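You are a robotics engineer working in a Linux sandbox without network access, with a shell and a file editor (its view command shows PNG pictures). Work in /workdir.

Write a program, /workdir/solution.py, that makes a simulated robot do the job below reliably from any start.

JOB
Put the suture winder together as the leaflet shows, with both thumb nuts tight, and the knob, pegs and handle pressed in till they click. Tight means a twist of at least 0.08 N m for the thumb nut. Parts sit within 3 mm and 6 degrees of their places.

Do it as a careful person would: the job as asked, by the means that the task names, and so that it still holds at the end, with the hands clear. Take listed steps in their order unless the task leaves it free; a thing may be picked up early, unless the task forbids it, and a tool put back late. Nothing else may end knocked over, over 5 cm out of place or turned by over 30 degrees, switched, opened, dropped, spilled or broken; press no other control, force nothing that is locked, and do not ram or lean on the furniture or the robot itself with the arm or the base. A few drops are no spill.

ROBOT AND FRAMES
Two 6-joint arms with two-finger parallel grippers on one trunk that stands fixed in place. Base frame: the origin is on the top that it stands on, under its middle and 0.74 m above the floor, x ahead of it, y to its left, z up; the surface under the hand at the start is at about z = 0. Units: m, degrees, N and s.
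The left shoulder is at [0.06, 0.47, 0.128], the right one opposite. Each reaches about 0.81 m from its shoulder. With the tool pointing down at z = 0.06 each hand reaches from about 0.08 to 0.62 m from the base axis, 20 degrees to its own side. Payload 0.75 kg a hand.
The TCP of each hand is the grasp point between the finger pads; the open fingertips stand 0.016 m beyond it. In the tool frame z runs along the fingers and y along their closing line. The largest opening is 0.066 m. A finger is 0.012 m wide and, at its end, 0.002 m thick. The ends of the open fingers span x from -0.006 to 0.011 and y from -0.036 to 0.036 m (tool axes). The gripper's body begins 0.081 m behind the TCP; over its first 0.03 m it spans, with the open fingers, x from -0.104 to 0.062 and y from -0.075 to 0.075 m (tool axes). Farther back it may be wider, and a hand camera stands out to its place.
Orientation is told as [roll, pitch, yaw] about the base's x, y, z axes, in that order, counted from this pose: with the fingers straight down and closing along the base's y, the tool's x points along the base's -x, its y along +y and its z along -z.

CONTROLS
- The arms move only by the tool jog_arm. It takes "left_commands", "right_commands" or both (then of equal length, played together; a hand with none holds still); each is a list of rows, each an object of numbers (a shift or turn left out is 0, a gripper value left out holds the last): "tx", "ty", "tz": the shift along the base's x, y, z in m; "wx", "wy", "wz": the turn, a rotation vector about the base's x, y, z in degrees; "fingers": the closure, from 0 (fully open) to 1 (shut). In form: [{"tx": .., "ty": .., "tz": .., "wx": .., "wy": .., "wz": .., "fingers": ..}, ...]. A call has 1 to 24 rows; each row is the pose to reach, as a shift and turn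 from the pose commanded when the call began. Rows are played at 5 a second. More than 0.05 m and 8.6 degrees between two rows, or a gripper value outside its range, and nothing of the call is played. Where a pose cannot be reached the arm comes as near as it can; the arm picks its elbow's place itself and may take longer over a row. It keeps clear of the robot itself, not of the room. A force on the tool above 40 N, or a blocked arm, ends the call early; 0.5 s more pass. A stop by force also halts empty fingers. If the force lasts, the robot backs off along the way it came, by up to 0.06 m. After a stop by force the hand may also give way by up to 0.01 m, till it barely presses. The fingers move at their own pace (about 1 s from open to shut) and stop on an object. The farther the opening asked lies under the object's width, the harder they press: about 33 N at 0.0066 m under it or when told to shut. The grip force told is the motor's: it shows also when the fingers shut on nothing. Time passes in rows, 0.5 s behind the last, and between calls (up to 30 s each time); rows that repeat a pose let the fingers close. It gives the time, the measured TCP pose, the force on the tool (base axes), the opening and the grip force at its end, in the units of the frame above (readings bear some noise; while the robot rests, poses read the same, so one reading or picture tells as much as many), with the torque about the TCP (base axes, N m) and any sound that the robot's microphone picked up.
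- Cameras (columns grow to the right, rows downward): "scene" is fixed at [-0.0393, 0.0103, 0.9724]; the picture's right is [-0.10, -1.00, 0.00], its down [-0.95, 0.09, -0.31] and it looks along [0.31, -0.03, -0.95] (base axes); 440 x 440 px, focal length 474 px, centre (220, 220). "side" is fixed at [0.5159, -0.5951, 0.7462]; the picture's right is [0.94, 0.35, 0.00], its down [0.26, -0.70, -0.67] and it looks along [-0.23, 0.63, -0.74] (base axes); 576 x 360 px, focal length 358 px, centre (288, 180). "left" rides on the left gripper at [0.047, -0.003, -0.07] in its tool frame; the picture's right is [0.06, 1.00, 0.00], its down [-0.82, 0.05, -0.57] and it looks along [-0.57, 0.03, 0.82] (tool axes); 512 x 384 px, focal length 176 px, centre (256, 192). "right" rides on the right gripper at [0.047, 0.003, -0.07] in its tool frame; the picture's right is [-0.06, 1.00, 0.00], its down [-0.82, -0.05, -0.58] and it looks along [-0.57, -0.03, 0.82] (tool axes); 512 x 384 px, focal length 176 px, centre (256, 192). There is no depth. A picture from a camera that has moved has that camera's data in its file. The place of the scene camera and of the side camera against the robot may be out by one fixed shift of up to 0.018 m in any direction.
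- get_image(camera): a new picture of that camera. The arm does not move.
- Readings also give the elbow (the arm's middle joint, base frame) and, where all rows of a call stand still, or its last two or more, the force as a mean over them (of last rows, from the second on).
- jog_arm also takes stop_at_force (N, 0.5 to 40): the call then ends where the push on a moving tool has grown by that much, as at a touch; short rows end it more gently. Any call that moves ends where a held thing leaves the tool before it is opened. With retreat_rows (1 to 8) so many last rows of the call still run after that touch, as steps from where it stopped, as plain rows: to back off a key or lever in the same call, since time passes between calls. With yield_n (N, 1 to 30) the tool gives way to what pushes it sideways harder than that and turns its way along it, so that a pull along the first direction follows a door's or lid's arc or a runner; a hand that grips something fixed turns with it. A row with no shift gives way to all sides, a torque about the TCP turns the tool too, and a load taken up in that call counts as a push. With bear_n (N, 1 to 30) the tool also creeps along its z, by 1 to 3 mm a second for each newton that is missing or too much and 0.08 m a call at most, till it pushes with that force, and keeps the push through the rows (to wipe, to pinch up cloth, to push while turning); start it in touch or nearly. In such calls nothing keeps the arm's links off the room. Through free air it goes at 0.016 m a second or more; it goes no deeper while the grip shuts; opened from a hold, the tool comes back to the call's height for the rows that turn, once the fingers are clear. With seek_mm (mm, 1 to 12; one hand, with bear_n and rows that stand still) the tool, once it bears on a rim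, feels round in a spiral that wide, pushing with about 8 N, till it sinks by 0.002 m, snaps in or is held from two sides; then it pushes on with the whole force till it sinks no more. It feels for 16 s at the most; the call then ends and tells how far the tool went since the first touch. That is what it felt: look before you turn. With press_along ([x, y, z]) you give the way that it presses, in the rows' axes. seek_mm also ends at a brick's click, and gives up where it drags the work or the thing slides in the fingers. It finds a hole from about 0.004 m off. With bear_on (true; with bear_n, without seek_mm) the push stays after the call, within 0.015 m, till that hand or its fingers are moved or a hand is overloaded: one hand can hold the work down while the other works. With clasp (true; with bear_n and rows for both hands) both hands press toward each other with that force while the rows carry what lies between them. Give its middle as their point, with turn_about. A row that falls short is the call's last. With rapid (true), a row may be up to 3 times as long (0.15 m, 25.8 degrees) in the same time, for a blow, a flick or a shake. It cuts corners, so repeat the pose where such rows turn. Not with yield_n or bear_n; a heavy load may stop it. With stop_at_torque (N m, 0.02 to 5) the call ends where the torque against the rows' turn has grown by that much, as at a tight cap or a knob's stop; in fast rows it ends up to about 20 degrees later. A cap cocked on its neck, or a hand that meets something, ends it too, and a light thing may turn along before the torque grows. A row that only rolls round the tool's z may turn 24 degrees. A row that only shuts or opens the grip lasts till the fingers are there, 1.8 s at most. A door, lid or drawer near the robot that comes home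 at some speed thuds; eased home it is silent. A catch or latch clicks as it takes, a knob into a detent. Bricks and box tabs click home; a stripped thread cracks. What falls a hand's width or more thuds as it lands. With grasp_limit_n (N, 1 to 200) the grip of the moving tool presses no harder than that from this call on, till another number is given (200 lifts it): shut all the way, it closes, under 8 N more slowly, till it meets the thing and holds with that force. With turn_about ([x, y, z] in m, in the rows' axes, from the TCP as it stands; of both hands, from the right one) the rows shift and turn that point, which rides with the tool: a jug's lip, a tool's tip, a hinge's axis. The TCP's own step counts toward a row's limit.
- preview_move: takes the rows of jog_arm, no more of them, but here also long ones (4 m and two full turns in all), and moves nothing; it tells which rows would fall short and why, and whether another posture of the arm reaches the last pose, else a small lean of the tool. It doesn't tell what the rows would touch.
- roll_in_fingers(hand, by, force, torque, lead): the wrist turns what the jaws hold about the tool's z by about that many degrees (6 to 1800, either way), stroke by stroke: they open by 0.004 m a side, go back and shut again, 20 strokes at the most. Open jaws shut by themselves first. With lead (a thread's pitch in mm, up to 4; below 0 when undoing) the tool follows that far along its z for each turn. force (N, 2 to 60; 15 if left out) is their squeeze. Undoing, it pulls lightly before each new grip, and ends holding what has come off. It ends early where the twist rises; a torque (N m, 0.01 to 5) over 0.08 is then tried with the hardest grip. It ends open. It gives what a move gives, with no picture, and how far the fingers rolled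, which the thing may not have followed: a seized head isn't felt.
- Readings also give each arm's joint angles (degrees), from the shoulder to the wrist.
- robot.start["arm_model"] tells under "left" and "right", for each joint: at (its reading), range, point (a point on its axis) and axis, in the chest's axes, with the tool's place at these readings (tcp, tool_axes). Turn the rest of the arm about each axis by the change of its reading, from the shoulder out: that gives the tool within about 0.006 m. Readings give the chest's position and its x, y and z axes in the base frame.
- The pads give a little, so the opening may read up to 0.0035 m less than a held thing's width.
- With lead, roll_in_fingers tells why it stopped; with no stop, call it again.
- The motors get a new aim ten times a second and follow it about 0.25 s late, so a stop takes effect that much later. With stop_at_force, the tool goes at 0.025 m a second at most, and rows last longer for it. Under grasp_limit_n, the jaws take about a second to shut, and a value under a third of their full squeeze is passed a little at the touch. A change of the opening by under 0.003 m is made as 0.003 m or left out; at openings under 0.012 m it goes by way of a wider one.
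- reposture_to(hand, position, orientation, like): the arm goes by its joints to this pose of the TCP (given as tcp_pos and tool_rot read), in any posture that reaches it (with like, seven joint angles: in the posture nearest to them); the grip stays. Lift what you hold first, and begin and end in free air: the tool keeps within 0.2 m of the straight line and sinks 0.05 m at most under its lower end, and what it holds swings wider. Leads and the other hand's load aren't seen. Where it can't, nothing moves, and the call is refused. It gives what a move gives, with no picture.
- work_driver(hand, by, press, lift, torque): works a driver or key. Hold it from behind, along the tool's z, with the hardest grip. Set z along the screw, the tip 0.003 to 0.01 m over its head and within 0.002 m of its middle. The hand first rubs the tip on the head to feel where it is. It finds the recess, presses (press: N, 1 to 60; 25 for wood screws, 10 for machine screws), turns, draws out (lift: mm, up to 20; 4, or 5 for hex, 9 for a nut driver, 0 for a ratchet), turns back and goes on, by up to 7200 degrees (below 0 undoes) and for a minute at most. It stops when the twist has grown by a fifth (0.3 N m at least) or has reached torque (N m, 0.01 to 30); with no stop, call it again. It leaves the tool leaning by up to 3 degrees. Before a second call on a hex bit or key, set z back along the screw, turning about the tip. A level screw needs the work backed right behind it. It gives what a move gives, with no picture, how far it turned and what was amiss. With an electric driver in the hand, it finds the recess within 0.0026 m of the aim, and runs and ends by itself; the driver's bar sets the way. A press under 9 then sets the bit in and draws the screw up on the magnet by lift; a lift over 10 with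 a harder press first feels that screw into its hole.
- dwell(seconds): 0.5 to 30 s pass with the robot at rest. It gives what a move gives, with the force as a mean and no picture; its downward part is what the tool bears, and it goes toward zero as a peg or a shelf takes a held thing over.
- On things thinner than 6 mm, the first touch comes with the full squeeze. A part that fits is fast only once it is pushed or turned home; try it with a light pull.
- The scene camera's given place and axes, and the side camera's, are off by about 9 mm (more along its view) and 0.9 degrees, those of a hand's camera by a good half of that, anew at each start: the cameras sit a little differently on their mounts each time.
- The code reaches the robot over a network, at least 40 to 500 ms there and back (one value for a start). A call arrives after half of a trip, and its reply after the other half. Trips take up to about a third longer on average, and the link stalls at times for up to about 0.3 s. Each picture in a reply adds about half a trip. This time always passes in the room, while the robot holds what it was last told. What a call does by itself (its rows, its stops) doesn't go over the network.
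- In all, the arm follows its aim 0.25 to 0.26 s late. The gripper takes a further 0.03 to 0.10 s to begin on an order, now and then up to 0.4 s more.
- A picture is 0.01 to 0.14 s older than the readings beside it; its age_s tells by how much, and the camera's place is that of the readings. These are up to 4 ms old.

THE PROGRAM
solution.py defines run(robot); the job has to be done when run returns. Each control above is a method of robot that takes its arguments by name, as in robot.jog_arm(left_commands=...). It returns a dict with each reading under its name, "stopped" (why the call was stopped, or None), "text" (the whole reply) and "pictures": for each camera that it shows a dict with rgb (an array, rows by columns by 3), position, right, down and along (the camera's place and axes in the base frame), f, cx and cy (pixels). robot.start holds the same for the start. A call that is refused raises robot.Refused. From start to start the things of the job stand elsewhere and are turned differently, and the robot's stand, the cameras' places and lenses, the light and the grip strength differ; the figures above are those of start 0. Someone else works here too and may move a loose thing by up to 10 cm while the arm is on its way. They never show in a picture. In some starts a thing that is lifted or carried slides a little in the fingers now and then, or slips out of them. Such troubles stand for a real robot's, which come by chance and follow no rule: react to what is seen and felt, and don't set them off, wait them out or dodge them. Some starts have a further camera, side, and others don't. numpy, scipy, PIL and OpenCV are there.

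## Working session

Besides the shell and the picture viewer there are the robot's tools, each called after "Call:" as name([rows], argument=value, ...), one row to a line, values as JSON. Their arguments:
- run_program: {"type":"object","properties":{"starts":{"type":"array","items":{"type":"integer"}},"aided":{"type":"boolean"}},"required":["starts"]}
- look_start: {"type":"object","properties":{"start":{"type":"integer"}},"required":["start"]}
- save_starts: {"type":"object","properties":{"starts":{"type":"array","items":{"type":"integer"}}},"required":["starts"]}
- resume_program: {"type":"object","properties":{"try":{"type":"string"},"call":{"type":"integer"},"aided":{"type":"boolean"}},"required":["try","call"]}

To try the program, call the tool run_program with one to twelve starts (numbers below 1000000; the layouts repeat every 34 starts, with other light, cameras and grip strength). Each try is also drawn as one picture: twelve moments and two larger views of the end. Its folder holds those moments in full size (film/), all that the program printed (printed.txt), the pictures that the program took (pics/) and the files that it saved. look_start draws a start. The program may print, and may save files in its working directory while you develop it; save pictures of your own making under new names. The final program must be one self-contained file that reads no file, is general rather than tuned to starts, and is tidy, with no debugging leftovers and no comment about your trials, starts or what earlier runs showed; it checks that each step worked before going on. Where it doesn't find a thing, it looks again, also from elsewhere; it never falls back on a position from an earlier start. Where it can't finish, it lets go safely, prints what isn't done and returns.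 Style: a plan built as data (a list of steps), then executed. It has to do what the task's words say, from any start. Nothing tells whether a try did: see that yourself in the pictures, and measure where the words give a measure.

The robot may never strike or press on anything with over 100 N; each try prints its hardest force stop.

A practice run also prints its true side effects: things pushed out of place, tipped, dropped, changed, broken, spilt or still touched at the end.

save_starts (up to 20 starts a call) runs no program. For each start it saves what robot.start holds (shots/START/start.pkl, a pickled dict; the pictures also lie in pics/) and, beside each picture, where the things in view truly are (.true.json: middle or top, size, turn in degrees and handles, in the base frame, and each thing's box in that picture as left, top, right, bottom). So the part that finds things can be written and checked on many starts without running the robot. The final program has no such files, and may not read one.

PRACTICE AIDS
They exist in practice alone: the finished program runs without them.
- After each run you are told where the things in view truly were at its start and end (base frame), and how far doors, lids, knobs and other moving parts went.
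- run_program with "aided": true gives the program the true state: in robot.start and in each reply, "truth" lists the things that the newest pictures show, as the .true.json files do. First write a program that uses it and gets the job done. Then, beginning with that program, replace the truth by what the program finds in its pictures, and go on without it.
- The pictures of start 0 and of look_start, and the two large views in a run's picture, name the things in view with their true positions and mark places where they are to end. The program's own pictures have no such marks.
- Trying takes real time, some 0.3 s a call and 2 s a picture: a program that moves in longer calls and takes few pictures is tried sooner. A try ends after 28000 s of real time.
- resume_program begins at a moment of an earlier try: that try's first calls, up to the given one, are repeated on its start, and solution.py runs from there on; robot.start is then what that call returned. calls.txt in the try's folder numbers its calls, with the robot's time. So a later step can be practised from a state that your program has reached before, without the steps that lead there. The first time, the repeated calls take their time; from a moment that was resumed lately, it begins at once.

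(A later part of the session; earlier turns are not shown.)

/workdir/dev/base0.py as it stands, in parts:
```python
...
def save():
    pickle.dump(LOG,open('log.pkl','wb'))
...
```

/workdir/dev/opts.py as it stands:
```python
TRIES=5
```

```bash
cd /workdir && cat dev/main.py dev/dev_solution.py; wc -l runs/034_start42/calls.txt; sed -n '440,520p' runs/034_start42/calls.txt | cut -c1-150; ls runs/034_start42/pics | wc -l; ls runs/034_start42/pics | tail -50 | tr '\n' ' '
```

```text
import traceback
_run=run
_World=World
LAST={}
def run(robot):
    to_file();r=Proxy(robot);t0=time.time()
    class W(_World):
        def __init__(s,rb): super().__init__(rb);LAST['w']=s
    globals()['World']=W
    depth=[0]
    for m in('mount','tighten'):
        def wrap_(f):
            def g(self,name,**k):
                r.tag=name;log('==',f.__name__,name,'call',r.n,'shot',len(SHOTS),'t %.0f'%r.time,'real %.0f'%(time.time()-t0))
                depth[0]+=1
                try: f(self,name,**k)
                except Trouble as t:
                    if depth[0]>1: raise
                    print('Giving (dev goes on):',t);let_go(self)
                finally: depth[0]-=1
            return g
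        setattr(Fitter,m,wrap_(getattr(Fitter,m)))
    try: _run(r)
    except Exception: print(traceback.format_exc()[-1500:])
    finally:
        save_logs(LAST['w']);print('calls',r.n,'shots',len(SHOTS),'real %.0f cpu %.0f'%(time.time()-t0,time.process_time()))
if os.path.exists('/workdir/dev/opts.py'): exec(open('/workdir/dev/opts.py').read())
exec(open('/workdir/dev/lib.py').read()); exec(open('/workdir/dev/harness.py').read())
exec(open('/workdir/dev/main.py').read())
586 runs/034_start42/calls.txt
440 824.1 s jog_arm
441 825.2 s jog_arm
442 827.4 s jog_arm
443 827.6 s get_image
444 831.8 s jog_arm
445 834.7 s jog_arm
446 834.9 s get_image
447 836.3 s jog_arm
448 836.5 s get_image
449 837.9 s jog_arm
450 839.4 s jog_arm
451 841.0 s jog_arm
452 842.5 s jog_arm
453 844.0 s jog_arm
454 845.6 s jog_arm
455 847.2 s jog_arm
456 848.3 s jog_arm
457 848.6 s get_image
458 851.2 s jog_arm
459 852.3 s jog_arm
460 854.3 s jog_arm
461 854.6 s get_image
462 858.0 s jog_arm
463 861.2 s jog_arm
464 861.4 s get_image
465 865.5 s jog_arm
466 865.8 s get_image
467 868.4 s jog_arm
468 868.7 s get_image
469 873.1 s jog_arm
470 873.3 s get_image
471 875.2 s jog_arm
472 875.5 s get_image
473 877.0 s jog_arm
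474 878.2 s jog_arm
475 880.3 s jog_arm
476 880.5 s get_image
477 883.8 s jog_arm
478 886.5 s jog_arm
479 886.7 s get_image
480 888.2 s jog_arm
481 888.4 s get_image
482 890.0 s jog_arm
483 891.5 s jog_arm
484 892.9 s jog_arm
485 894.2 s jog_arm
486 895.3 s jog_arm
487 896.9 s jog_arm
488 898.4 s jog_arm
489 900.0 s jog_arm
490 901.1 s jog_arm
491 901.3 s get_image
492 902.6 s jog_arm
493 904.8 s jog_arm
494 905.0 s get_image
495 908.4 s jog_arm
496 911.4 s jog_arm
497 911.6 s get_image
498 915.7 s jog_arm
499 915.9 s get_image
500 918.7 s jog_arm
501 919.0 s get_image
502 922.8 s jog_arm
503 923.0 s get_image
504 924.9 s jog_arm
505 925.1 s get_image
506 926.7 s jog_arm
507 927.8 s jog_arm
508 929.9 s jog_arm
509 930.1 s get_image
510 934.3 s jog_arm
511 934.5 s get_image
512 936.5 s jog_arm
513 936.8 s get_image
514 938.5 s jog_arm
515 941.2 s jog_arm
516 942.5 s jog_arm
517 943.7 s jog_arm
518 945.2 s jog_arm
519 946.8 s jog_arm
520 948.3 s jog_arm
266
526_right.json 526_right.png 529_right.json 529_right.png 531_right.json 531_right.png 541_right.json 541_right.png 544_right.json 544_right.png 548_right.json 548_right.png 550_right.json 550_right.png 552_right.json 552_right.png 554_right.json 554_right.png 556_right.json 556_right.png 560_right.json 560_right.png 562_right.json 562_right.png 564_right.json 564_right.png 583_right.json 583_right.png 585_right.json 585_right.png 587_right.json 587_right.png 589_right.json 589_right.png 602_right.json 602_right.png 604_right.json 604_right.png 608_right.json 608_right.png 610_right.json 610_right.png 621_right.json 621_right.png 623_right.json 623_right.png 626_right.json 626_right.png 628_right.json 628_right.png 
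```

```bash
cd /workdir && sed -n '380,440p' runs/034_start42/calls.txt | cut -c1-60 | tr '\n' ';'; ls runs/034_start42/pics/*.png | xargs -n1 basename | tr '\n' ' ' | cut -c900-3000; cat src/h2_find.py | sed -n 1,319p | grep -n "def keyed" -A32
```

```text
380 658.2 s jog_arm;381 660.6 s jog_arm;382 663.0 s jog_arm;383 664.2 s jog_arm;384 670.7 s jog_arm;385 674.5 s jog_arm;386 678.2 s jog_arm;387 679.3 s jog_arm;388 681.7 s jog_arm;389 684.0 s jog_arm;390 685.1 s jog_arm;391 689.0 s jog_arm;392 692.7 s jog_arm;393 696.4 s jog_arm;394 697.5 s jog_arm;395 699.9 s jog_arm;396 702.4 s jog_arm;397 703.5 s jog_arm;398 707.2 s jog_arm;399 711.0 s jog_arm;400 714.7 s jog_arm;401 715.9 s jog_arm;402 718.3 s jog_arm;403 720.7 s jog_arm;404 721.8 s jog_arm;405 723.4 s jog_arm;406 724.4 s reposture_to;407 725.3 s reposture_to;408 726.3 s jog_arm;409 727.2 s jog_arm;410 728.5 s jog_arm;411 729.6 s jog_arm;412 731.8 s jog_arm;413 736.0 s jog_arm;414 736.2 s get_image;415 740.3 s jog_arm;416 740.5 s get_image;417 743.5 s jog_arm;418 743.8 s get_image;419 764.6 s jog_arm;420 764.8 s get_image;421 766.9 s jog_arm;422 767.1 s get_image;423 768.6 s jog_arm;424 769.8 s jog_arm;425 771.9 s jog_arm;426 772.3 s get_image;427 785.1 s jog_arm;428 788.2 s jog_arm;429 788.4 s get_image;430 790.3 s jog_arm;431 791.8 s jog_arm;432 792.9 s jog_arm;433 795.1 s jog_arm;434 799.1 s jog_arm;435 799.3 s get_image;436 820.0 s jog_arm;437 820.3 s get_image;438 822.2 s jog_arm;439 822.5 s get_image;440 824.1 s jog_arm;_right.png 268_right.png 280_right.png 284_right.png 287_right.png 289_right.png 291_right.png 295_right.png 297_right.png 299_right.png 307_right.png 309_right.png 311_right.png 375_right.png 378_right.png 380_right.png 384_right.png 386_right.png 388_right.png 394_right.png 396_right.png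 398_right.png 461_right.png 463_right.png 465_right.png 468_right.png 470_right.png 474_right.png 477_right.png 483_right.png 486_right.png 488_right.png 492_right.png 495_right.png 497_right.png 506_right.png 510_right.png 513_right.png 516_right.png 518_right.png 520_right.png 522_right.png 526_right.png 529_right.png 531_right.png 541_right.png 544_right.png 548_right.png 550_right.png 552_right.png 554_right.png 556_right.png 560_right.png 562_right.png 564_right.png 583_right.png 585_right.png 587_right.png 589_right.png 602_right.png 604_right.png 608_right.png 610_right.png 621_right.png 623_right.png 626_right.png 628_right.png 
228:    def keyed(self, thing, frame, scans):
229-        """The wheel turned so that its holes lie on the dark spots."""
230-        frames, darkness = frame @ spins(3), 0
231-        for scan in scans:
232-            visible, hues, _ = scan.at(carry(frames, KEY_HOLES[thing.kind]))
233-            if visible.any():
234-                contrast = (np.median(hues[visible, 0]) - hues[..., 0]) * visible
235-                darkness = darkness + contrast.sum(1) / norm(frame[:3, 3] - scan.eye[:3, 3])
236-        return frames[np.argmax(sum(np.roll(darkness, k) for k in range(-2, 3)))]
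237-
238-    def choose(self, thing, places, trusted):
239-        """The best pose for a thing, at one of some likely places or else anywhere; None if none will do.
240-
241-        Where it matches a trusted pose, that tells which end of it is which. A spot where the hand has more than
242-        once come away empty counts for less.
243-        """
244-        look, enough = LOOKS[thing.kind], 0.65 if thing.kind == "peg" else 0.8 if thing.kind in GRIPS else 1.1
245-        taken = [other.middle() for other in self.world.known()
246-                 if other.kind == thing.kind and other not in self.sought]
247-
248-        def rated(scored, bonus=0.0):
249-            return [(self.merit(thing, score, frame) + bonus - 0.6 * max(thing.letdowns_at(frame) - 1, 0), frame)
250-                    for score, frame in scored if score > -0.3
251-                    and all(norm((carry(frame, thing.shape.middle) - spot)[:2]) > 0.016 for spot in taken)]
252-
253-        found = rated(self.tried(thing.kind, places), 0.3)
254-        for plenty, count, views in ((0.75 if thing.kind == "peg" else 1.75, 4, 2), (enough + 0.1, 12, 4)):
255-            if max([merit for merit, _ in found], default=0) < plenty:
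256-                found += rated(self.anywhere(thing.kind, count, views))
257-        log("find", thing.name, len(self.scans), str([(round(float(score), 2), (carry(f, thing.shape.middle) / MM).round().astype(int).tolist()) for score, f in sorted(found, key=lambda e: -e[0])[:3]]).replace(" ", ""))
258-        merit, frame = max(found, key=lambda entry: entry[0], default=(0, None))
259-        if merit < enough:
260-            return None
```

```bash
cd /workdir && cat > tools/sheet.py <<'E'
import sys
from PIL import Image, ImageDraw
run=sys.argv[1]; ids=sys.argv[2].split(','); cols=int(sys.argv[3]) if len(sys.argv)>3 else 4
crop=tuple(map(int,sys.argv[4].split(','))) if len(sys.argv)>4 else (96,0,416,260)
sc=float(sys.argv[5]) if len(sys.argv)>5 else 1
import glob
w,h=int((crop[2]-crop[0])*sc),int((crop[3]-crop[1])*sc)
S=Image.new('RGB',(cols*w,-(-len(ids)//cols)*h))
for k,i in enumerate(ids):
    f=glob.glob(f'runs/{run}/pics/{int(i):03d}_*.png')[0]
    im=Image.open(f).convert('RGB').crop(crop).resize((w,h),Image.LANCZOS); ImageDraw.Draw(im).text((3,3),i,fill='yellow')
    S.paste(im,(k%cols*w,k//cols*h))
S.save('tmp/a.png')
E
python3 tools/sheet.py 034_start42 291,295,297,299,461,463,468,470,477,483,486,488,495,497,506,510
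```

```text
(no output)
```

View /workdir/tmp/a.png

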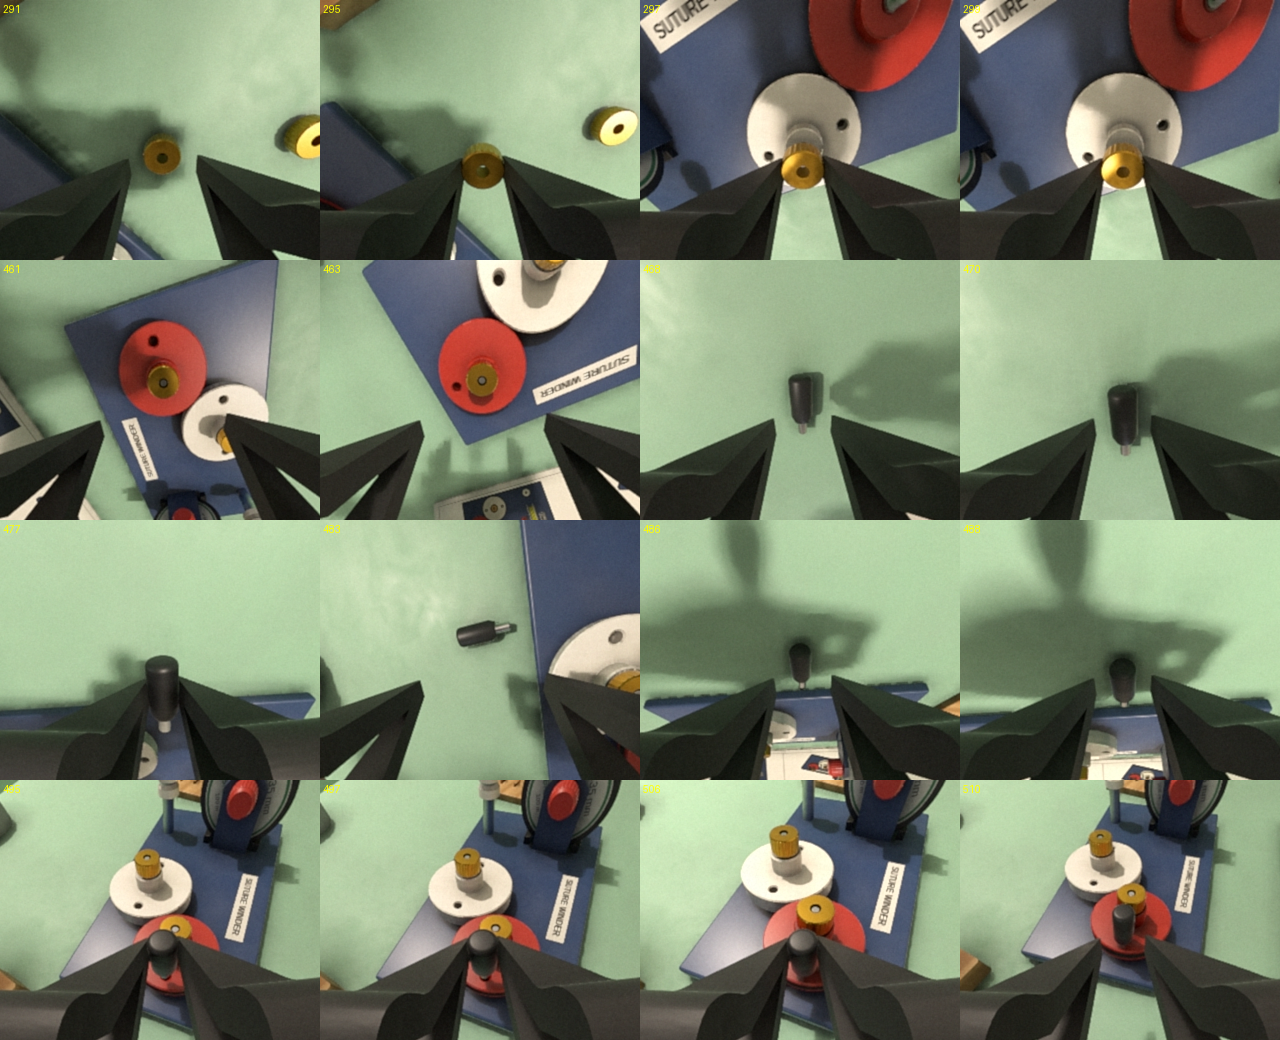

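```bash
cd /workdir && python3 tools/sheet.py 034_start42 513,516,518,520,522,526,529,531,541,544,548,550,552,554,556,560,562,564,583,585
```

```text
(no output)
```

View /workdir/tmp/a.png

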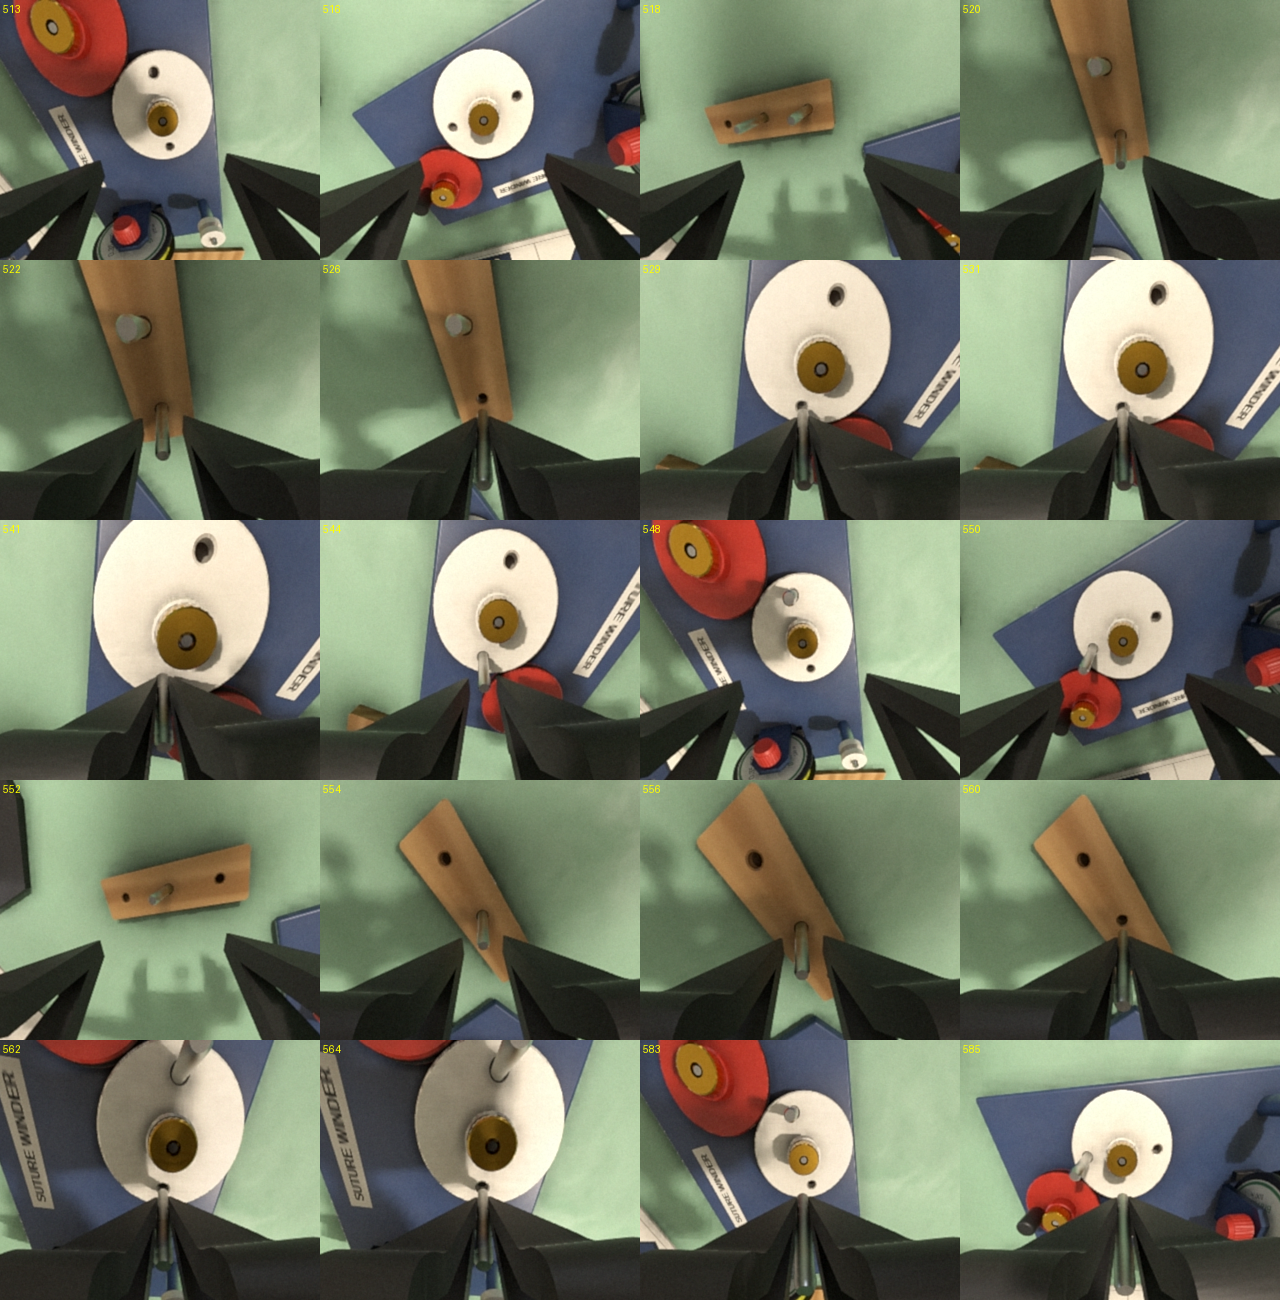

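```bash
cd /workdir && python3 tools/sheet.py 034_start42 529,531,541,562,564,587,589,604,608,610,621,623 4 176,90,336,290 2; sed -n '478,586p' runs/034_start42/calls.txt | cut -c1-60 | sed 's/jog_arm/j/;s/get_image/IMG/' | tr '\n' ';'
```

```text
478 886.5 s j;479 886.7 s IMG;480 888.2 s j;481 888.4 s IMG;482 890.0 s j;483 891.5 s j;484 892.9 s j;485 894.2 s j;486 895.3 s j;487 896.9 s j;488 898.4 s j;489 900.0 s j;490 901.1 s j;491 901.3 s IMG;492 902.6 s j;493 904.8 s j;494 905.0 s IMG;495 908.4 s j;496 911.4 s j;497 911.6 s IMG;498 915.7 s j;499 915.9 s IMG;500 918.7 s j;501 919.0 s IMG;502 922.8 s j;503 923.0 s IMG;504 924.9 s j;505 925.1 s IMG;506 926.7 s j;507 927.8 s j;508 929.9 s j;509 930.1 s IMG;510 934.3 s j;511 934.5 s IMG;512 936.5 s j;513 936.8 s IMG;514 938.5 s j;515 941.2 s j;516 942.5 s j;517 943.7 s j;518 945.2 s j;519 946.8 s j;520 948.3 s j;521 949.9 s j;522 951.4 s j;523 953.0 s j;524 954.5 s j;525 956.0 s j;526 957.6 s j;527 959.1 s j;528 960.3 s j;529 963.6 s j;530 965.4 s j;531 965.7 s IMG;532 969.2 s j;533 969.4 s IMG;534 974.3 s j;535 974.6 s IMG;536 976.1 s j;537 976.4 s IMG;538 978.4 s j;539 979.7 s j;540 981.7 s j;541 983.6 s j;542 986.6 s j;543 988.1 s j;544 989.7 s j;545 991.3 s j;546 992.4 s j;547 995.5 s j;548 1001.0 s j;549 1003.1 s j;550 1003.3 s IMG;551 1006.8 s j;552 1007.1 s IMG;553 1010.4 s j;554 1013.0 s j;555 1013.2 s IMG;556 1014.8 s j;557 1015.0 s IMG;558 1016.5 s j;559 1017.9 s j;560 1019.5 s j;561 1020.8 s j;562 1022.3 s j;563 1023.9 s j;564 1025.1 s j;565 1028.2 s j;566 1033.7 s j;567 1036.0 s j;568 1036.2 s IMG;569 1040.4 s j;570 1040.6 s IMG;571 1044.4 s j;572 1047.3 s j;573 1047.6 s IMG;574 1049.2 s j;575 1049.4 s IMG;576 1051.0 s j;577 1052.5 s j;578 1054.1 s j;579 1055.7 s j;580 1057.2 s j;581 1058.8 s j;582 1059.9 s j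;583 1063.0 s j;584 1068.4 s j;585 1075.8 s j;586 1078.8 s j;
```

View /workdir/tmp/a.png

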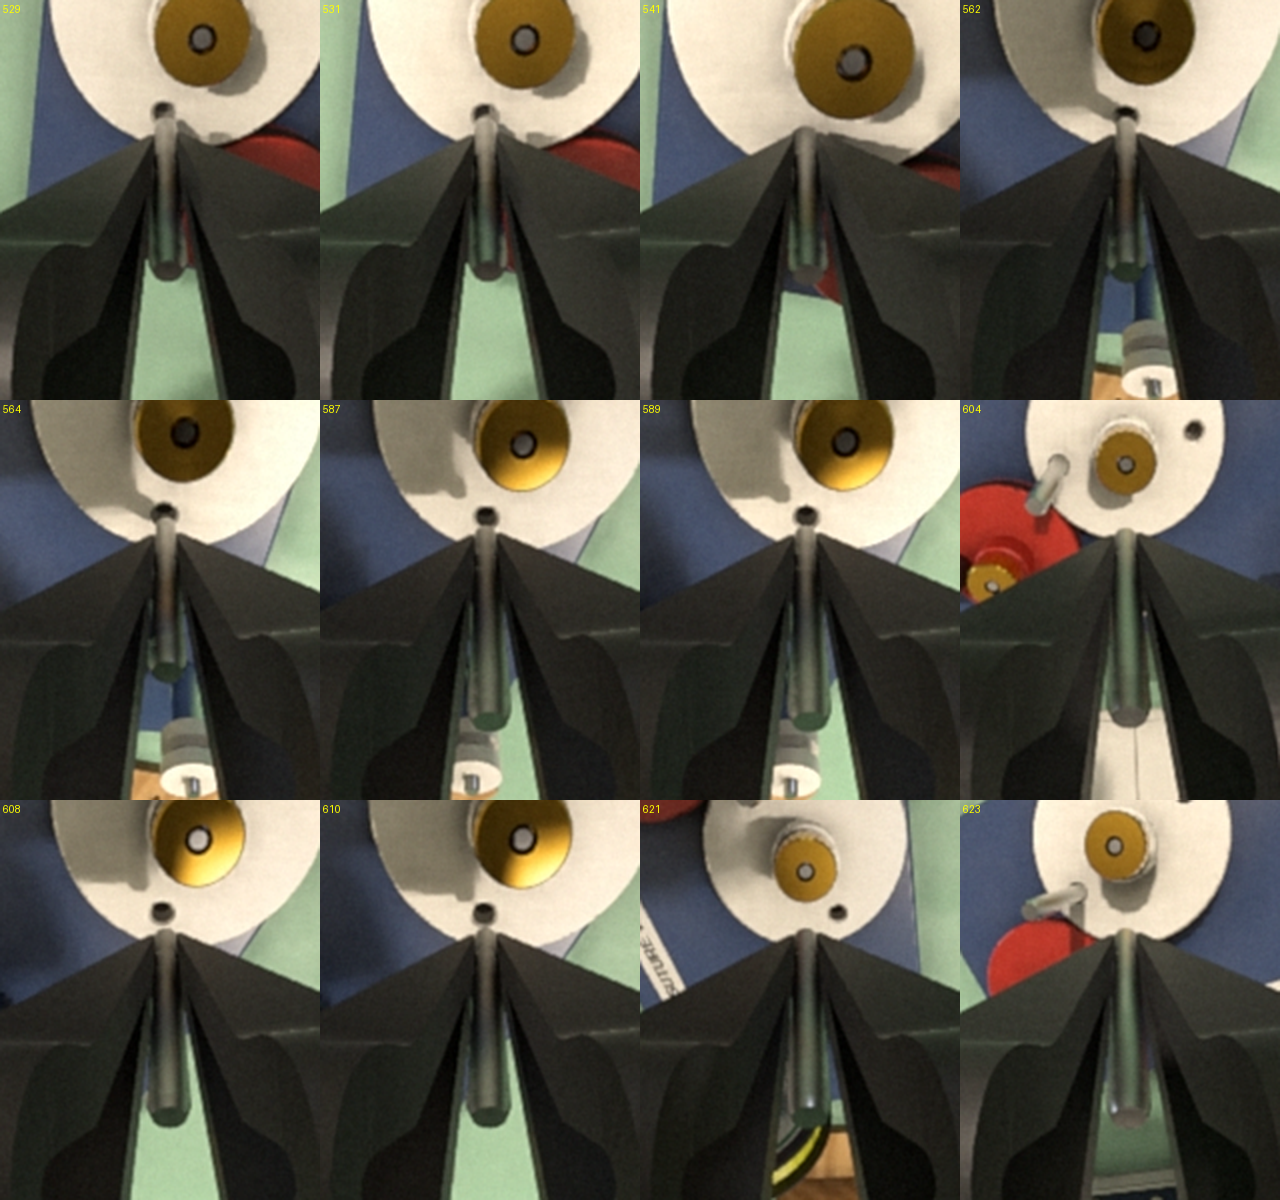

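```bash
cd /workdir && cat dev/harness.py | cut -c1-220; ls runs | tr '\n' ' ' | cut -c1-2500; awk '/== mount first peg/,0' runs/033_start41/dev.txt | cut -c1-200 | head -70
```

```text
# dev only: call counting, state snapshots, truth seeding
class Proxy:
    def __init__(s,r,n=0): s.r=r;s.n=n;s.start=r.start;s.Refused=r.Refused;s.log=[];s.tag='';s.time=0
    def __getattr__(s,k):
        f=getattr(s.r,k)
        def g(**a):
            s.n+=1;o=f(**a);s.last=o;s.time=o.get('time',s.time)
            s.log.append((s.n,s.tag,k,a,{x:y for x,y in o.items() if x not in('pictures',)}));return o
        return g
def get_state(w):
    nm=lambda p:None if p is None else getattr(p,'name',None) or p.hand
    return dict(n=w.robot.n,cov=w.belief.covariance.copy(),things={n:(t.known,nm(t.parent),t.local.copy(),{k:v for k,v in vars(t).items() if isinstance(v,(bool,int,float,str))}) for n,t in w.things.items()},
        arms={n:dict(err=a.errors.angles.copy(),play=a.play.angles.copy(),cam=a.camera.local.copy(),held=nm(a.held),rest={k:getattr(a,k) for k in('joints','aim','opening','told_mount','extra_lags','gains')}) for n,a in w
def set_state(w,S):
    look={**w.things,**w.arms,None:None};w.belief.covariance=S['cov'].copy()
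    for n,(k,p,l,x) in S['things'].items(): t=w.things[n];vars(t).update(x);t.known,t.parent,t.local=k,look[p],l.copy()
    for n,d in S['arms'].items():
        a=w.arms[n];a.errors.angles=d['err'].copy();a.play.angles=d['play'].copy();a.camera.local=d['cam'].copy();a.held=look[d['held']]
        for k,v in d['rest'].items(): setattr(a,k,v.copy() if hasattr(v,'copy') else v)
    w.robot.n=S['n']
def snap(w,tag):
    pickle.dump(get_state(w),open(f'state_{tag}.pkl','wb'));open('snaps.txt','a').write(f'{tag}@{w.robot.n} ')
def resumed(robot,path,start):
    r=Proxy(robot);r.start=pickle.load(open(f'/workdir/shots/{start%34}/start.pkl','rb'));w=World(r);set_state(w,pickle.load(open(path,'rb')));return w
SHOTS=[]
_shoot=World.shoot
def shoot_logged(self,arm):
    sh=_shoot(self,arm)
    if isinstance(self.robot,Proxy): SHOTS.append((self.robot.tag,arm.hand,sh.picture.rgb.astype(np.uint8),sh.picture.told,sh.picture.f,get_state(self)))
    return sh
World.shoot=shoot_logged
def save_logs(w): pickle.dump(dict(shots=SHOTS,calls=w.robot.log),open('log.pkl','wb'))
def start_no(): return int(os.getcwd().split('start')[-1].split('_')[0])
def seed_truth(w,s):
    TF=true_frames(truth(s%34))
    for n,T in TF.items(): w.things[n].put(None,T,spread_of((.5,.5,.1),(.05,.05,.5)))
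    if 'leaflet' not in TF: w.things['leaflet'].put(None,at_mm(-300,0,0,rz(90*DEG)),spread_of(1,1))
    B=w.things['block'].frame()
    if 'first peg' not in TF: w.things['first peg'].put(None,B@at_mm(0,0,7),spread_of(1,1))
    if 'second peg' not in TF:
        x=carry(inverse(B),w.things['first peg'].middle())[0]
        w.things['second peg'].put(None,B@at_mm(0 if abs(x)>.02 else -45,0,7),spread_of(1,1))
def old_shot(entry):
    """(world, shot) as they were when a logged picture was taken"""
    tag,hand,rgb,told,f,S=entry;fk=Fake(0);w=World(Proxy(fk));set_state(w,S)
    data=dict(rgb=rgb,f=f,cx=256,cy=192,position=told[:3,3],right=told[:3,0],down=told[:3,1],along=told[:3,2])
    a=w.arms[hand];p=Picture(data);p.balance(a.gains);return w,Shot(a,p,a.joints,a.opening,w.robot_parts(a))
exec(open('/workdir/dev/fake.py').read())
def begin(robot):
    w=World(Proxy(robot))
    for a in w.arms.values(): a.take_aim(np.r_[a.joints[0],PARKED[a.hand][1:5],a.joints[5]])
    for a in w.arms.values(): w.park(a)
    seed_truth(w,start_no())
    for a in w.arms.values():
        sg=SIDES[a.hand]
        for k,(f,lean) in enumerate(((-90,0),(0,30),(170,15),(60,30))):
            q=w.viewpoint(a,w.things['base'].middle(),.25,f*sg*DEG,lean*DEG)
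            if q is None: continue
            w.travel(a,q);sh=w.shoot(a);w.measure_fingers(sh);w.measure(sh,w.things['base'])
        w.park(a)
    return w
def brief(o,h):
    return '%s F%s op%.1f ff%.0f | %s'%((np.array(o[h+'_tcp_pos'])*1000).round(1),np.array(o.get(h+'_mean force',o[h+'_force'])).round(1),o[h+'_opening']*1000,o[h+'_finger_force'],o['stopped'])
def log(*a): print(' '.join(str(round(float(x),2) if isinstance(x,float) else x) for x in a).replace('np.float64',''))
def state(h,t,tag=''):
    a=t.parent;s,o=h.progress(t);print(tag,'short %.1f off %.1f'%(s/MM,o/MM),'F',a.force.round(0),'op %.1f'%(a.opening/MM),a.reply['stopped'] or '')
def said(a):
    T=a['text'];print('   >>',' | '.join(l for l in T.split('\n') if not any(k in l[:24] for k in('left_','right_','chest','joints allow','stops so far')))[:520])
MOVES=[]
_follow=Arm.follow
def follow_logged(self,postures,pace=.04,opening=None,learn=True):
    j0,a0,x0=self.joints.copy(),self.aim.copy(),self.extra_lags.copy();want=np.atleast_2d(postures)-self.errors.angles-self.play.angles
    _follow(self,postures,pace,opening,learn)
    if learn: MOVES.append(dict(hand=self.hand,j0=j0,a0=a0,want=want,j1=self.joints.copy(),a1=self.aim.copy(),pace=pace,x0=x0,n=self.robot.n if isinstance(self.robot,Proxy) else 0))
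Arm.follow=follow_logged
def save_logs(w): pickle.dump(dict(shots=SHOTS,calls=w.robot.log,moves=MOVES),open('log.pkl','wb'))

def tru(w,name):
    k=THINGS[name];T=[t for t in w.robot.last.get('truth',[]) if KIND[t['name']]==k]
    if not T: return None
    t=min(T,key=lambda t:norm(np.array(t['centre'])-w.things[name].middle()));return carry(inverse(w.things['base'].frame()),t['centre'])/MM,t.get('yaw')

import builtins
def to_file():
    F=open('dev.txt','w',buffering=1)
    def pr(*a,**k):
        t=' '.join(map(str,a));F.write(t+'\n')
        if t.startswith(('Mishap','Giving','Not done','Traceback','calls','Skipping','The ')): builtins.print(t)
    globals()['print']=pr

def rebuild(S,k):
    """world as at shot k, with shots 0..k"""
    w,_=old_shot(S[k]);shots=[]
    for e in S[:k+1]:
        w2,sh=old_shot(e);a=w.arms[sh.arm.hand];shots.append(Shot(a,sh.picture,sh.joints.copy(),sh.opening,sh.robot_parts))
    return w,shots
002_start1 004_start0 005_start0 006_start24 007_start24 008_start24 009_start17 009_start24 010_start24 011_start10 011_start12 011_start15 011_start2 011_start22 011_start26 011_start5 011_start9 012_start2 013_start2 014_start2 015_start2 016_start2 017_start2 018_start2 019_start2 020_start3 021_start3 022_start3 023_start3 024_start3 025_start3 026_start3 028_start0 028_start12 028_start2 029_start1 029_start10 029_start14 029_start4 029_start5 029_start9 030_start0 030_start11 030_start14 030_start15 030_start17 030_start23 030_start26 030_start4 030_start5 030_start6 030_start7 030_start9 031_start10 031_start13 031_start16 031_start18 031_start19 031_start20 031_start21 031_start22 031_start24 031_start25 031_start27 031_start8 032_start28 032_start29 032_start30 032_start31 032_start32 032_start33 032_start34 032_start35 032_start36 032_start37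 032_start41 032_start46 033_start29 033_start34 033_start35 033_start38 033_start39 033_start40 033_start41 033_start42 033_start43 033_start52 033_start55 033_start60 034_start42 034_start44 034_start45 034_start47 034_start48 034_start49 034_start50 034_start51 034_start53 034_start54 034_start56 034_start57 
== mount first peg call 511 shot 94 t 918 real 665
   holes 0.0
find first peg 1 [(1.7,[376,-218,38]),(1.7,[375,-219,38]),(0.36,[384,-262,38])]
   plan 0.35 right 
   reach ((0.6), (0.63)) ['base', 'rest', 'block']
   reach ((0.65), (0.65)) ['base', 'rest', 'block']
   closed 5.5 33.6
   in hand ((0.27), (0.35)) [ 0.45 -0.    0.89  0.    0.    0.  ] ['base', 'rest', 'block']
   in hand ((0.5), (0.51)) [-0.27 -0.23  0.61  0.29 -0.21 -0.  ] ['base', 'rest']
   in hand ((0.46), (0.47)) [-0.26 -0.23  0.61  0.29 -0.21 -0.  ] ['base', 'rest']
   feed short 5.8 off 0.3 F [ -4. -13.   2.] op 5.5 
   feed short 3.7 off 0.6 F [1. 2. 9.] op 5.5 
   feed short 3.4 off 0.6 F [ 1.  2. 10.] op 5.5 
   press 4 3 short 2.4 off 0.8 F [ 1.  7. 13.] op 5.5 
   press 8 3 short 0.3 off 0.8 F [1. 1. 8.] op 5.5 
   press 12 4 short -1.9 off 0.4 F [ 2. 10. 17.] op 5.5 
   in hand ((0.38), (0.38)) [-0.26 -0.23  0.61  0.28 -0.21 -0.  ] ['base', 'rest']
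   square up 1.97
Done: mount the first peg.
== mount second peg call 546 shot 104 t 977 real 699
   holes -3.0
find second peg 1 [(1.39,[368,-172,38]),(1.38,[368,-172,38]),(0.42,[387,-265,38])]
   plan 0.37 right 
   shifted base ((0.32), (0.7)) [ 0.35  0.41  0.59  0.04  1.06 -1.47]
   reach ((0.48), (0.47)) ['base', 'block']
   reach ((0.51), (0.5)) ['block']
   closed 5.5 32.8
   in hand ((0.38), (0.4)) [-0.31  0.   -0.31  0.    0.    0.  ] ['base', 'block']
   in hand ((0.39), (0.47)) [-0.31  0.   -0.31  0.    0.    0.  ] ['base', 'rest']
   in hand ((0.44), (0.46)) [-0.31  0.   -0.31  0.    0.    0.  ] ['base', 'rest']
   feed short 9.9 off 1.4 F [1. 2. 5.] op 5.5 
   feed short 9.4 off 1.6 F [ 3.  8. 11.] op 5.5 
   feed short 9.5 off 1.0 F [ 6. 15.  3.] op 5.5 
   feed short 9.2 off 1.1 F [ -4. -12.   5.] op 5.5 
   feed short 9.2 off 1.6 F [ -5. -16.   5.] op 5.5 
   in hand ((0.5), (0.52)) [-0.29  0.1  -0.03 -0.19 -0.29 -0.  ] ['base', 'rest']
   >> time: 1051.8
   seek short 8.4 off 1.3 F [ 0.  1. -1.] op 5.5 
   in hand ((0.43), (0.46)) [-0.29  0.1  -0.03 -0.19 -0.29 -0.  ] ['base', 'rest']
Mishap with the second peg: the second peg sticks.
   holes -9.0
   in hand ((0.6), (0.64)) [ 0.63  0.28 -0.56 -0.39  2.96  0.01] ['base']
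   in hand ((0.7), (0.72)) [ 0.57  0.34 -0.43 -0.46  3.07  0.01] ['base']
   feed short 6.4 off 0.2 F [ -3. -10.  -2.] op 5.5 
   feed short 4.1 off 0.7 F [2. 4. 6.] op 5.5 
   feed short 2.7 off 0.7 F [3. 8. 7.] op 5.5 
   feed short 2.6 off 0.6 F [3. 7. 7.] op 5.5 
   feed short 2.4 off 0.5 F [ 0. -0.  7.] op 5.5 
   press 4 4 short 2.4 off 0.6 F [-2. -7.  5.] op 5.5 
   press 8 4 short 1.7 off 0.7 F [-1. -5.  7.] op 5.5 
   press 12 4 short -1.1 off 0.8 F [4. 8. 9.] op 5.5 
   press 16 5 short -2.9 off 0.2 F [-1. -4.  9.] op 5.5 
   in hand ((0.44), (0.46)) [ 0.58  0.34 -0.43 -0.46  3.07  0.01] ['base']
   square up 6.11
   seated? [-0.82  1.03] 0.33
Done: mount the second peg.
calls 611 shots 120 real 784 cpu 60
```

```bash
cd /workdir && cat src/d_parts.py; cat src/i_grip.py | sed -n 1,75p
```

```text
# ---------------------------------------------------------------- what the things look like (mm)

PLATE_TOP = 14.2
STUDS = ((30.3, -35.1), (92.85, 11.75))
POST = (-88.0, -58.3)
CHEEKS = (-88.0, 25.0, 67.0)
CHEEK_FACE = 18.6
BLOCK_HOLES = (-45.0, 0.0, 45.0)
PEG_CIRCLE, HANDLE_CIRCLE = 29.0, 26.0


def base_solids():
    x, y, z = CHEEKS
    solids = box("blue", (-145, 145), (-82.5, 82.5), (0, PLATE_TOP), 3)
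    solids += box("white", (-35.1, 55.5), (49.9, 66.2), (PLATE_TOP, PLATE_TOP + 0.2))
    for stud in STUDS:
        solids += lathe("brass", [(9, PLATE_TOP), (9, 18)], (*stud, 0))
        solids += lathe("steel", [(3.95, 18), (3.95, 45.6), (3, 45.6), (3, 56.7), (2, 57.7)], (*stud, 0))
    solids += lathe("navy", [(7, PLATE_TOP), (7, 52)], (*POST, 0)) + disc("white", 7, (*POST, 52))
    solids += lathe("steel", [(2.9, 52), (2.9, 77), (1.9, 78)], (*POST, 0))
    for side in (-1, 1):
        faces = (x + side * 12.45, x + side * CHEEK_FACE)
        solids += hull("navy", [(face, y + end * half, height) for face in faces for end in (-1, 1)
                                for half, height in ((20, PLATE_TOP), (20, 70), (11, 80))])
        solids += disc("navy hole", 4.4, (faces[0], y, z), -side * EX)
        solids += disc("navy hole", 4.4, (faces[1], y, z), side * EX)
        solids += box("black", (x - 12.45, x + 12.45), sorted((y + side * 25.5, y + side * 32.8)), (PLATE_TOP, 23.2))
    return solids


def rest_solids():
    solids = box("wood", (-85, 85), (-85, 85), (0, 9.8), 1.5) + box("wood", (-3, 1), (-62.5, -37.5), (9.8, 18))
    for side in (-1, 1):
        solids += box("wood", sorted((side * 12.8, side * 20.2)), (0, 80), (9.8, 33.8))
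        for xs, y, top in (((-61, -43), -50, 17.2), ((40, 57), -49.5, 15)):
            solids += box("wood", xs, sorted((y + side * 10.8, y + side * 14.9)), (9.8, top))
    return solids


def block_solids():
    corners = [(sx * x, sy * y, z) for x, y in ((67.5, 17), (66.6, 19.1), (64.5, 20))
               for sx in (-1, 1) for sy in (-1, 1) for z in (0, 18)]
    return hull("wood", corners) + [solid for x in BLOCK_HOLES for solid in disc("wood hole", 4.3, (x, 0, 18))]


def leaflet_solids():
    """A tent card with three dark pictures; the rest of its print is masked."""
    def patch(paint, corners, proud):
        return hull(paint, [(x, 0.578 * z - 97 - proud + y, z) for x, z in corners for y in (0, 1)])

    def oblong(xs, zs):
        return list(itertools.product(xs, zs))

    return (patch("paper", oblong((-210, 210), (2, 265)), 0)
            + hull("mask", [(x, y, z) for x in (-205, 205) for y, z in ((-85, 0), (96, 0), (58, 258))])
            + patch("mask", oblong((-202, 202), (80, 261)), 0.3) + patch("mask", oblong((-135, -60), (28, 80)), 0.9)
            + patch("blue", [(-195, 187), (-180, 206), (-103, 193), (-112, 171)], 0.6)
            + patch("blue", [(-163, 37), (-138, 60), (-37, 43), (-54, 19)], 0.6)
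            + patch("blue", oblong((41, 162), (15, 73)), 0.6) + patch("mask", oblong((95, 158), (17, 64)), 0.9))


def reel_solids():
    solids = lathe("yellow", [(38.6, 3), (38.6, 18)])
    for side in (-1, 1):
        middle, axis = np.array([0, 0, 10.5]), side * EZ
        solids += lathe("black", [(43.6, 7.5), (44.4, 8.3), (44.4, 9.65), (43.6, 10.45)], middle, axis)
        solids += disc("print", 38.4, middle + 10.45 * axis, axis) + disc("mask", 13, middle + 10.48 * axis, axis)
    return solids


def bored(paint, radius, height):
    return disc(paint, radius, (0, 0, height)) + disc(paint, radius, (0, 0, 0), -EZ)


def wheel_solids(paint, rim, holes, hole_radius):
    """A disc with the given profile of its rim, a hub, and holes."""
    solids = lathe(paint, rim + [(12.8, 13), (12.8, 27), (12, 28)]) + bored(paint + " hole", 4.1, 28)
    return solids + [solid for x in holes for solid in disc(paint + " hole", hole_radius, (x, 0, 13))]


# A part's z is its axis: it goes into its place with the end at z = 0 first.
SHAPES = {name: Shape(solids) for name, solids in {
    "table": box("table", (-800, 1000), (-900, 900), (-10, 0)),
    "base": base_solids(),
    "rest": rest_solids(),
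    "block": block_solids(),
    "leaflet": leaflet_solids(),
    "reel": reel_solids(),
    "axle": (lathe("steel", [(1.5, 0), (3.9, 3), (3.9, 53)])
             + lathe("black", [(11.3, 53), (12, 53.7), (12, 68.3), (11.3, 69)])),
    "knob": lathe("red", [(11.3, 0), (12, 0.7), (12, 15.7), (9.7, 18)]) + disc("red hole", 4.2, (0, 0, 0), -EZ),
    "roller": (lathe("gloss", [(11.5, 0), (12, 0.5), (12, 6.5), (10, 10), (12, 13.5), (12, 19.3)])
               + lathe("white", [(12, 19.3), (12, 19.5), (11.5, 20)]) + bored("white hole", 3.25, 20)),
    "winding wheel": wheel_solids("white", [(40, 0), (41, 1), (41, 12), (40, 13)], (-PEG_CIRCLE, PEG_CIRCLE), 3.75),
    "crank wheel": (wheel_solids("red", [(35, 0), (35.9, 1), (35.9, 2.5), (35, 2.5), (35, 10.5), (35.9, 10.5),
                                         (35.9, 12), (35, 13)], (HANDLE_CIRCLE,), 3.25)
                    + lathe("black", [(35.6, 2.5), (35.6, 10.5)])),
    "nut": lathe("brass", [(10.2, 0), (11, 0.8), (11, 11.2), (10.2, 12)]) + bored("any", 3.1, 12),
    "peg": lathe("steel", [(2.9, 0), (3.5, 0.6), (3.5, 61.4), (2.9, 62)]),
    "handle": (lathe("steel", [(2.4, 0), (3, 0.6), (3, 11.5)])
               + lathe("black", [(5.8, 11.5), (7.6, 16), (7.6, 42.3), (5.9, 44)])),
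}.items()}


# ---------------------------------------------------------------- the gripper (tool axes)

FULL_OPENING = 0.066
FINGERTIP = np.array([3.0, 0, 16.0]) * MM


def finger_solids(side, opening=0.0):
    """One finger: its sharp end, and a mask for the rest."""
    tip = [(x, y, 16) for x in (-1.9, 8) for y in (0.16, 1.95)]
    waist = [(x, y, -25.9) for x in (-16.9, 16.4) for y in (4.25, 20.3)]
    root = [(x, y, -24) for x in (-17.5, 17) for y in (3, 21)]
    root += [(x, y, z) for x, z in ((-32, -60), (28.5, -42), (30.5, -72)) for y in (6, 26)]
    return [solid for paint, points in (("finger", tip + waist), ("mask", root))
            for solid in hull(paint, np.add(points, (0, opening / 2 / MM, 0)) * (1, side, 1))]


@functools.lru_cache(64)
def fingers_at(opening):
    return Shape(finger_solids(1, opening) + finger_solids(-1, opening))


# ---------------------------------------------------------------- choosing how to hold a part

@dataclass(eq=False)
class Grip:
    """A part's pose in the tool's axes, and its width between the fingers."""
    hold: np.ndarray
    width: float


def grips(height, width, slants, depth=None, step=360):
    """Grips over a part's diameter, with its axis slanted against the fingers.

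    The middles of the fingertips stand at `height` on the axis, or beside it so that they reach `depth` past it.
    """
    found = []
    for slant in sorted({sign * slant * DEG for slant in slants for sign in (-1, 1)}):
        beside = 0 if depth is None else np.sign(slant) * (depth - 5 * abs(np.cos(slant)))
        hold = pose(FINGERTIP, ry(slant) @ TOOL_DOWN) @ at_mm(-beside, 0, -height)
        found += [Grip(hold @ spin, width * MM) for spin in spins(step)]
    return found


def end_grips(length, depth):
    """Grips from end to end of a part, with the fingertips `depth` past its axis."""
    return [Grip(at_mm(3, 0, 16 - depth, rx(side * 90 * DEG)) @ at_mm(0, 0, -length / 2), length * MM)
            for side in (-1, 1)]


# Grips for fitting a part, and further ones that only do for moving it to where it can be taken anew.
GRIPS = {
    "reel": end_grips(21, -27),
    "axle": grips(61.5, 24, (40, 50, 60, 70), depth=3) + grips(63.5, 24, (80, 90), depth=3),
    "knob": grips(8.5, 24, (40, 50, 60, 70, 85), depth=4.5),
    "roller": grips(4, 24, (0, 15)) + grips(5.5, 24, (30, 45)),
    "winding wheel": grips(18, 26, (0, 15, 30), step=20),
    "crank wheel": grips(18, 26, (0, 15, 30), step=20),
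    "nut": grips(4.5, 22, (0, 15, 30, 45)),
    "peg": grips(18, 7, (0, 15), depth=5) + grips(24, 7, (30, 45), depth=5) + grips(36, 7, (45, 55), depth=2.5),
    "handle": grips(26, 16, (45, 52, 60, 85), depth=5.5) + grips(33, 16, (45, 52, 60), depth=5.5),
}
SPARE_GRIPS = {
    "reel": end_grips(21, -34),
    "axle": grips(61, 24, (0, 20, 105, 120, 135), depth=2.5) + grips(40, 7.8, (60, 75, 90, 105, 120), depth=2.5),
    "knob": grips(8.5, 24, (0, 20, 100, 120, 140, 160, 180), depth=3) + end_grips(18, 1),
    "roller": grips(10, 24, range(0, 181, 20), depth=5) + end_grips(20, -5),
    "winding wheel": grips(21, 26, (20, 45), depth=2, step=20),
    "crank wheel": grips(21, 26, (20, 45), depth=2, step=20),
    "nut": grips(6, 22, range(0, 181, 20), depth=4) + end_grips(12, -4),
    "peg": [grip for height in (12, 31, 50) for grip in grips(height, 7, range(50, 131, 20), depth=2.3)],
    "handle": grips(28, 16, range(45, 136, 15), depth=3) + end_grips(44, 3.5),
}
NUT_MIDDLE = np.array([0, 0, 11]) * MM
SCREWING = {tilt: Grip(pose(NUT_MIDDLE, ry(tilt * DEG) @ TOOL_DOWN) @ at_mm(0, 0, -7.5), 22 * MM)
            for tilt in range(-16, 17, 4)}
TURNS = {kind: spins({"winding wheel": 180, "crank wheel": 360}.get(kind, 10)) for kind in GRIPS}


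def strain(postures, tools):
    """How awkward postures are: the tool far from upright, or joints near their limits."""
    near = np.exp(-np.minimum(postures - LOWEST, HIGHEST - postures).clip(0) / (10 * DEG)) @ [1, 1, 2, 1, 1, 0.5]
    return np.arccos(-tools[..., 2, 2].clip(-1, 1)) ** 2 + near + 0.1 * abs(postures[..., 3])


@dataclass(eq=False)
class Stance:
    """An arm's way to hold a part at a site; `away` leads from there to where the hand hovers."""
    arm: Arm
    grip: Grip
    tool: np.ndarray
    away: np.ndarray
    opening: float
    cost: float
```

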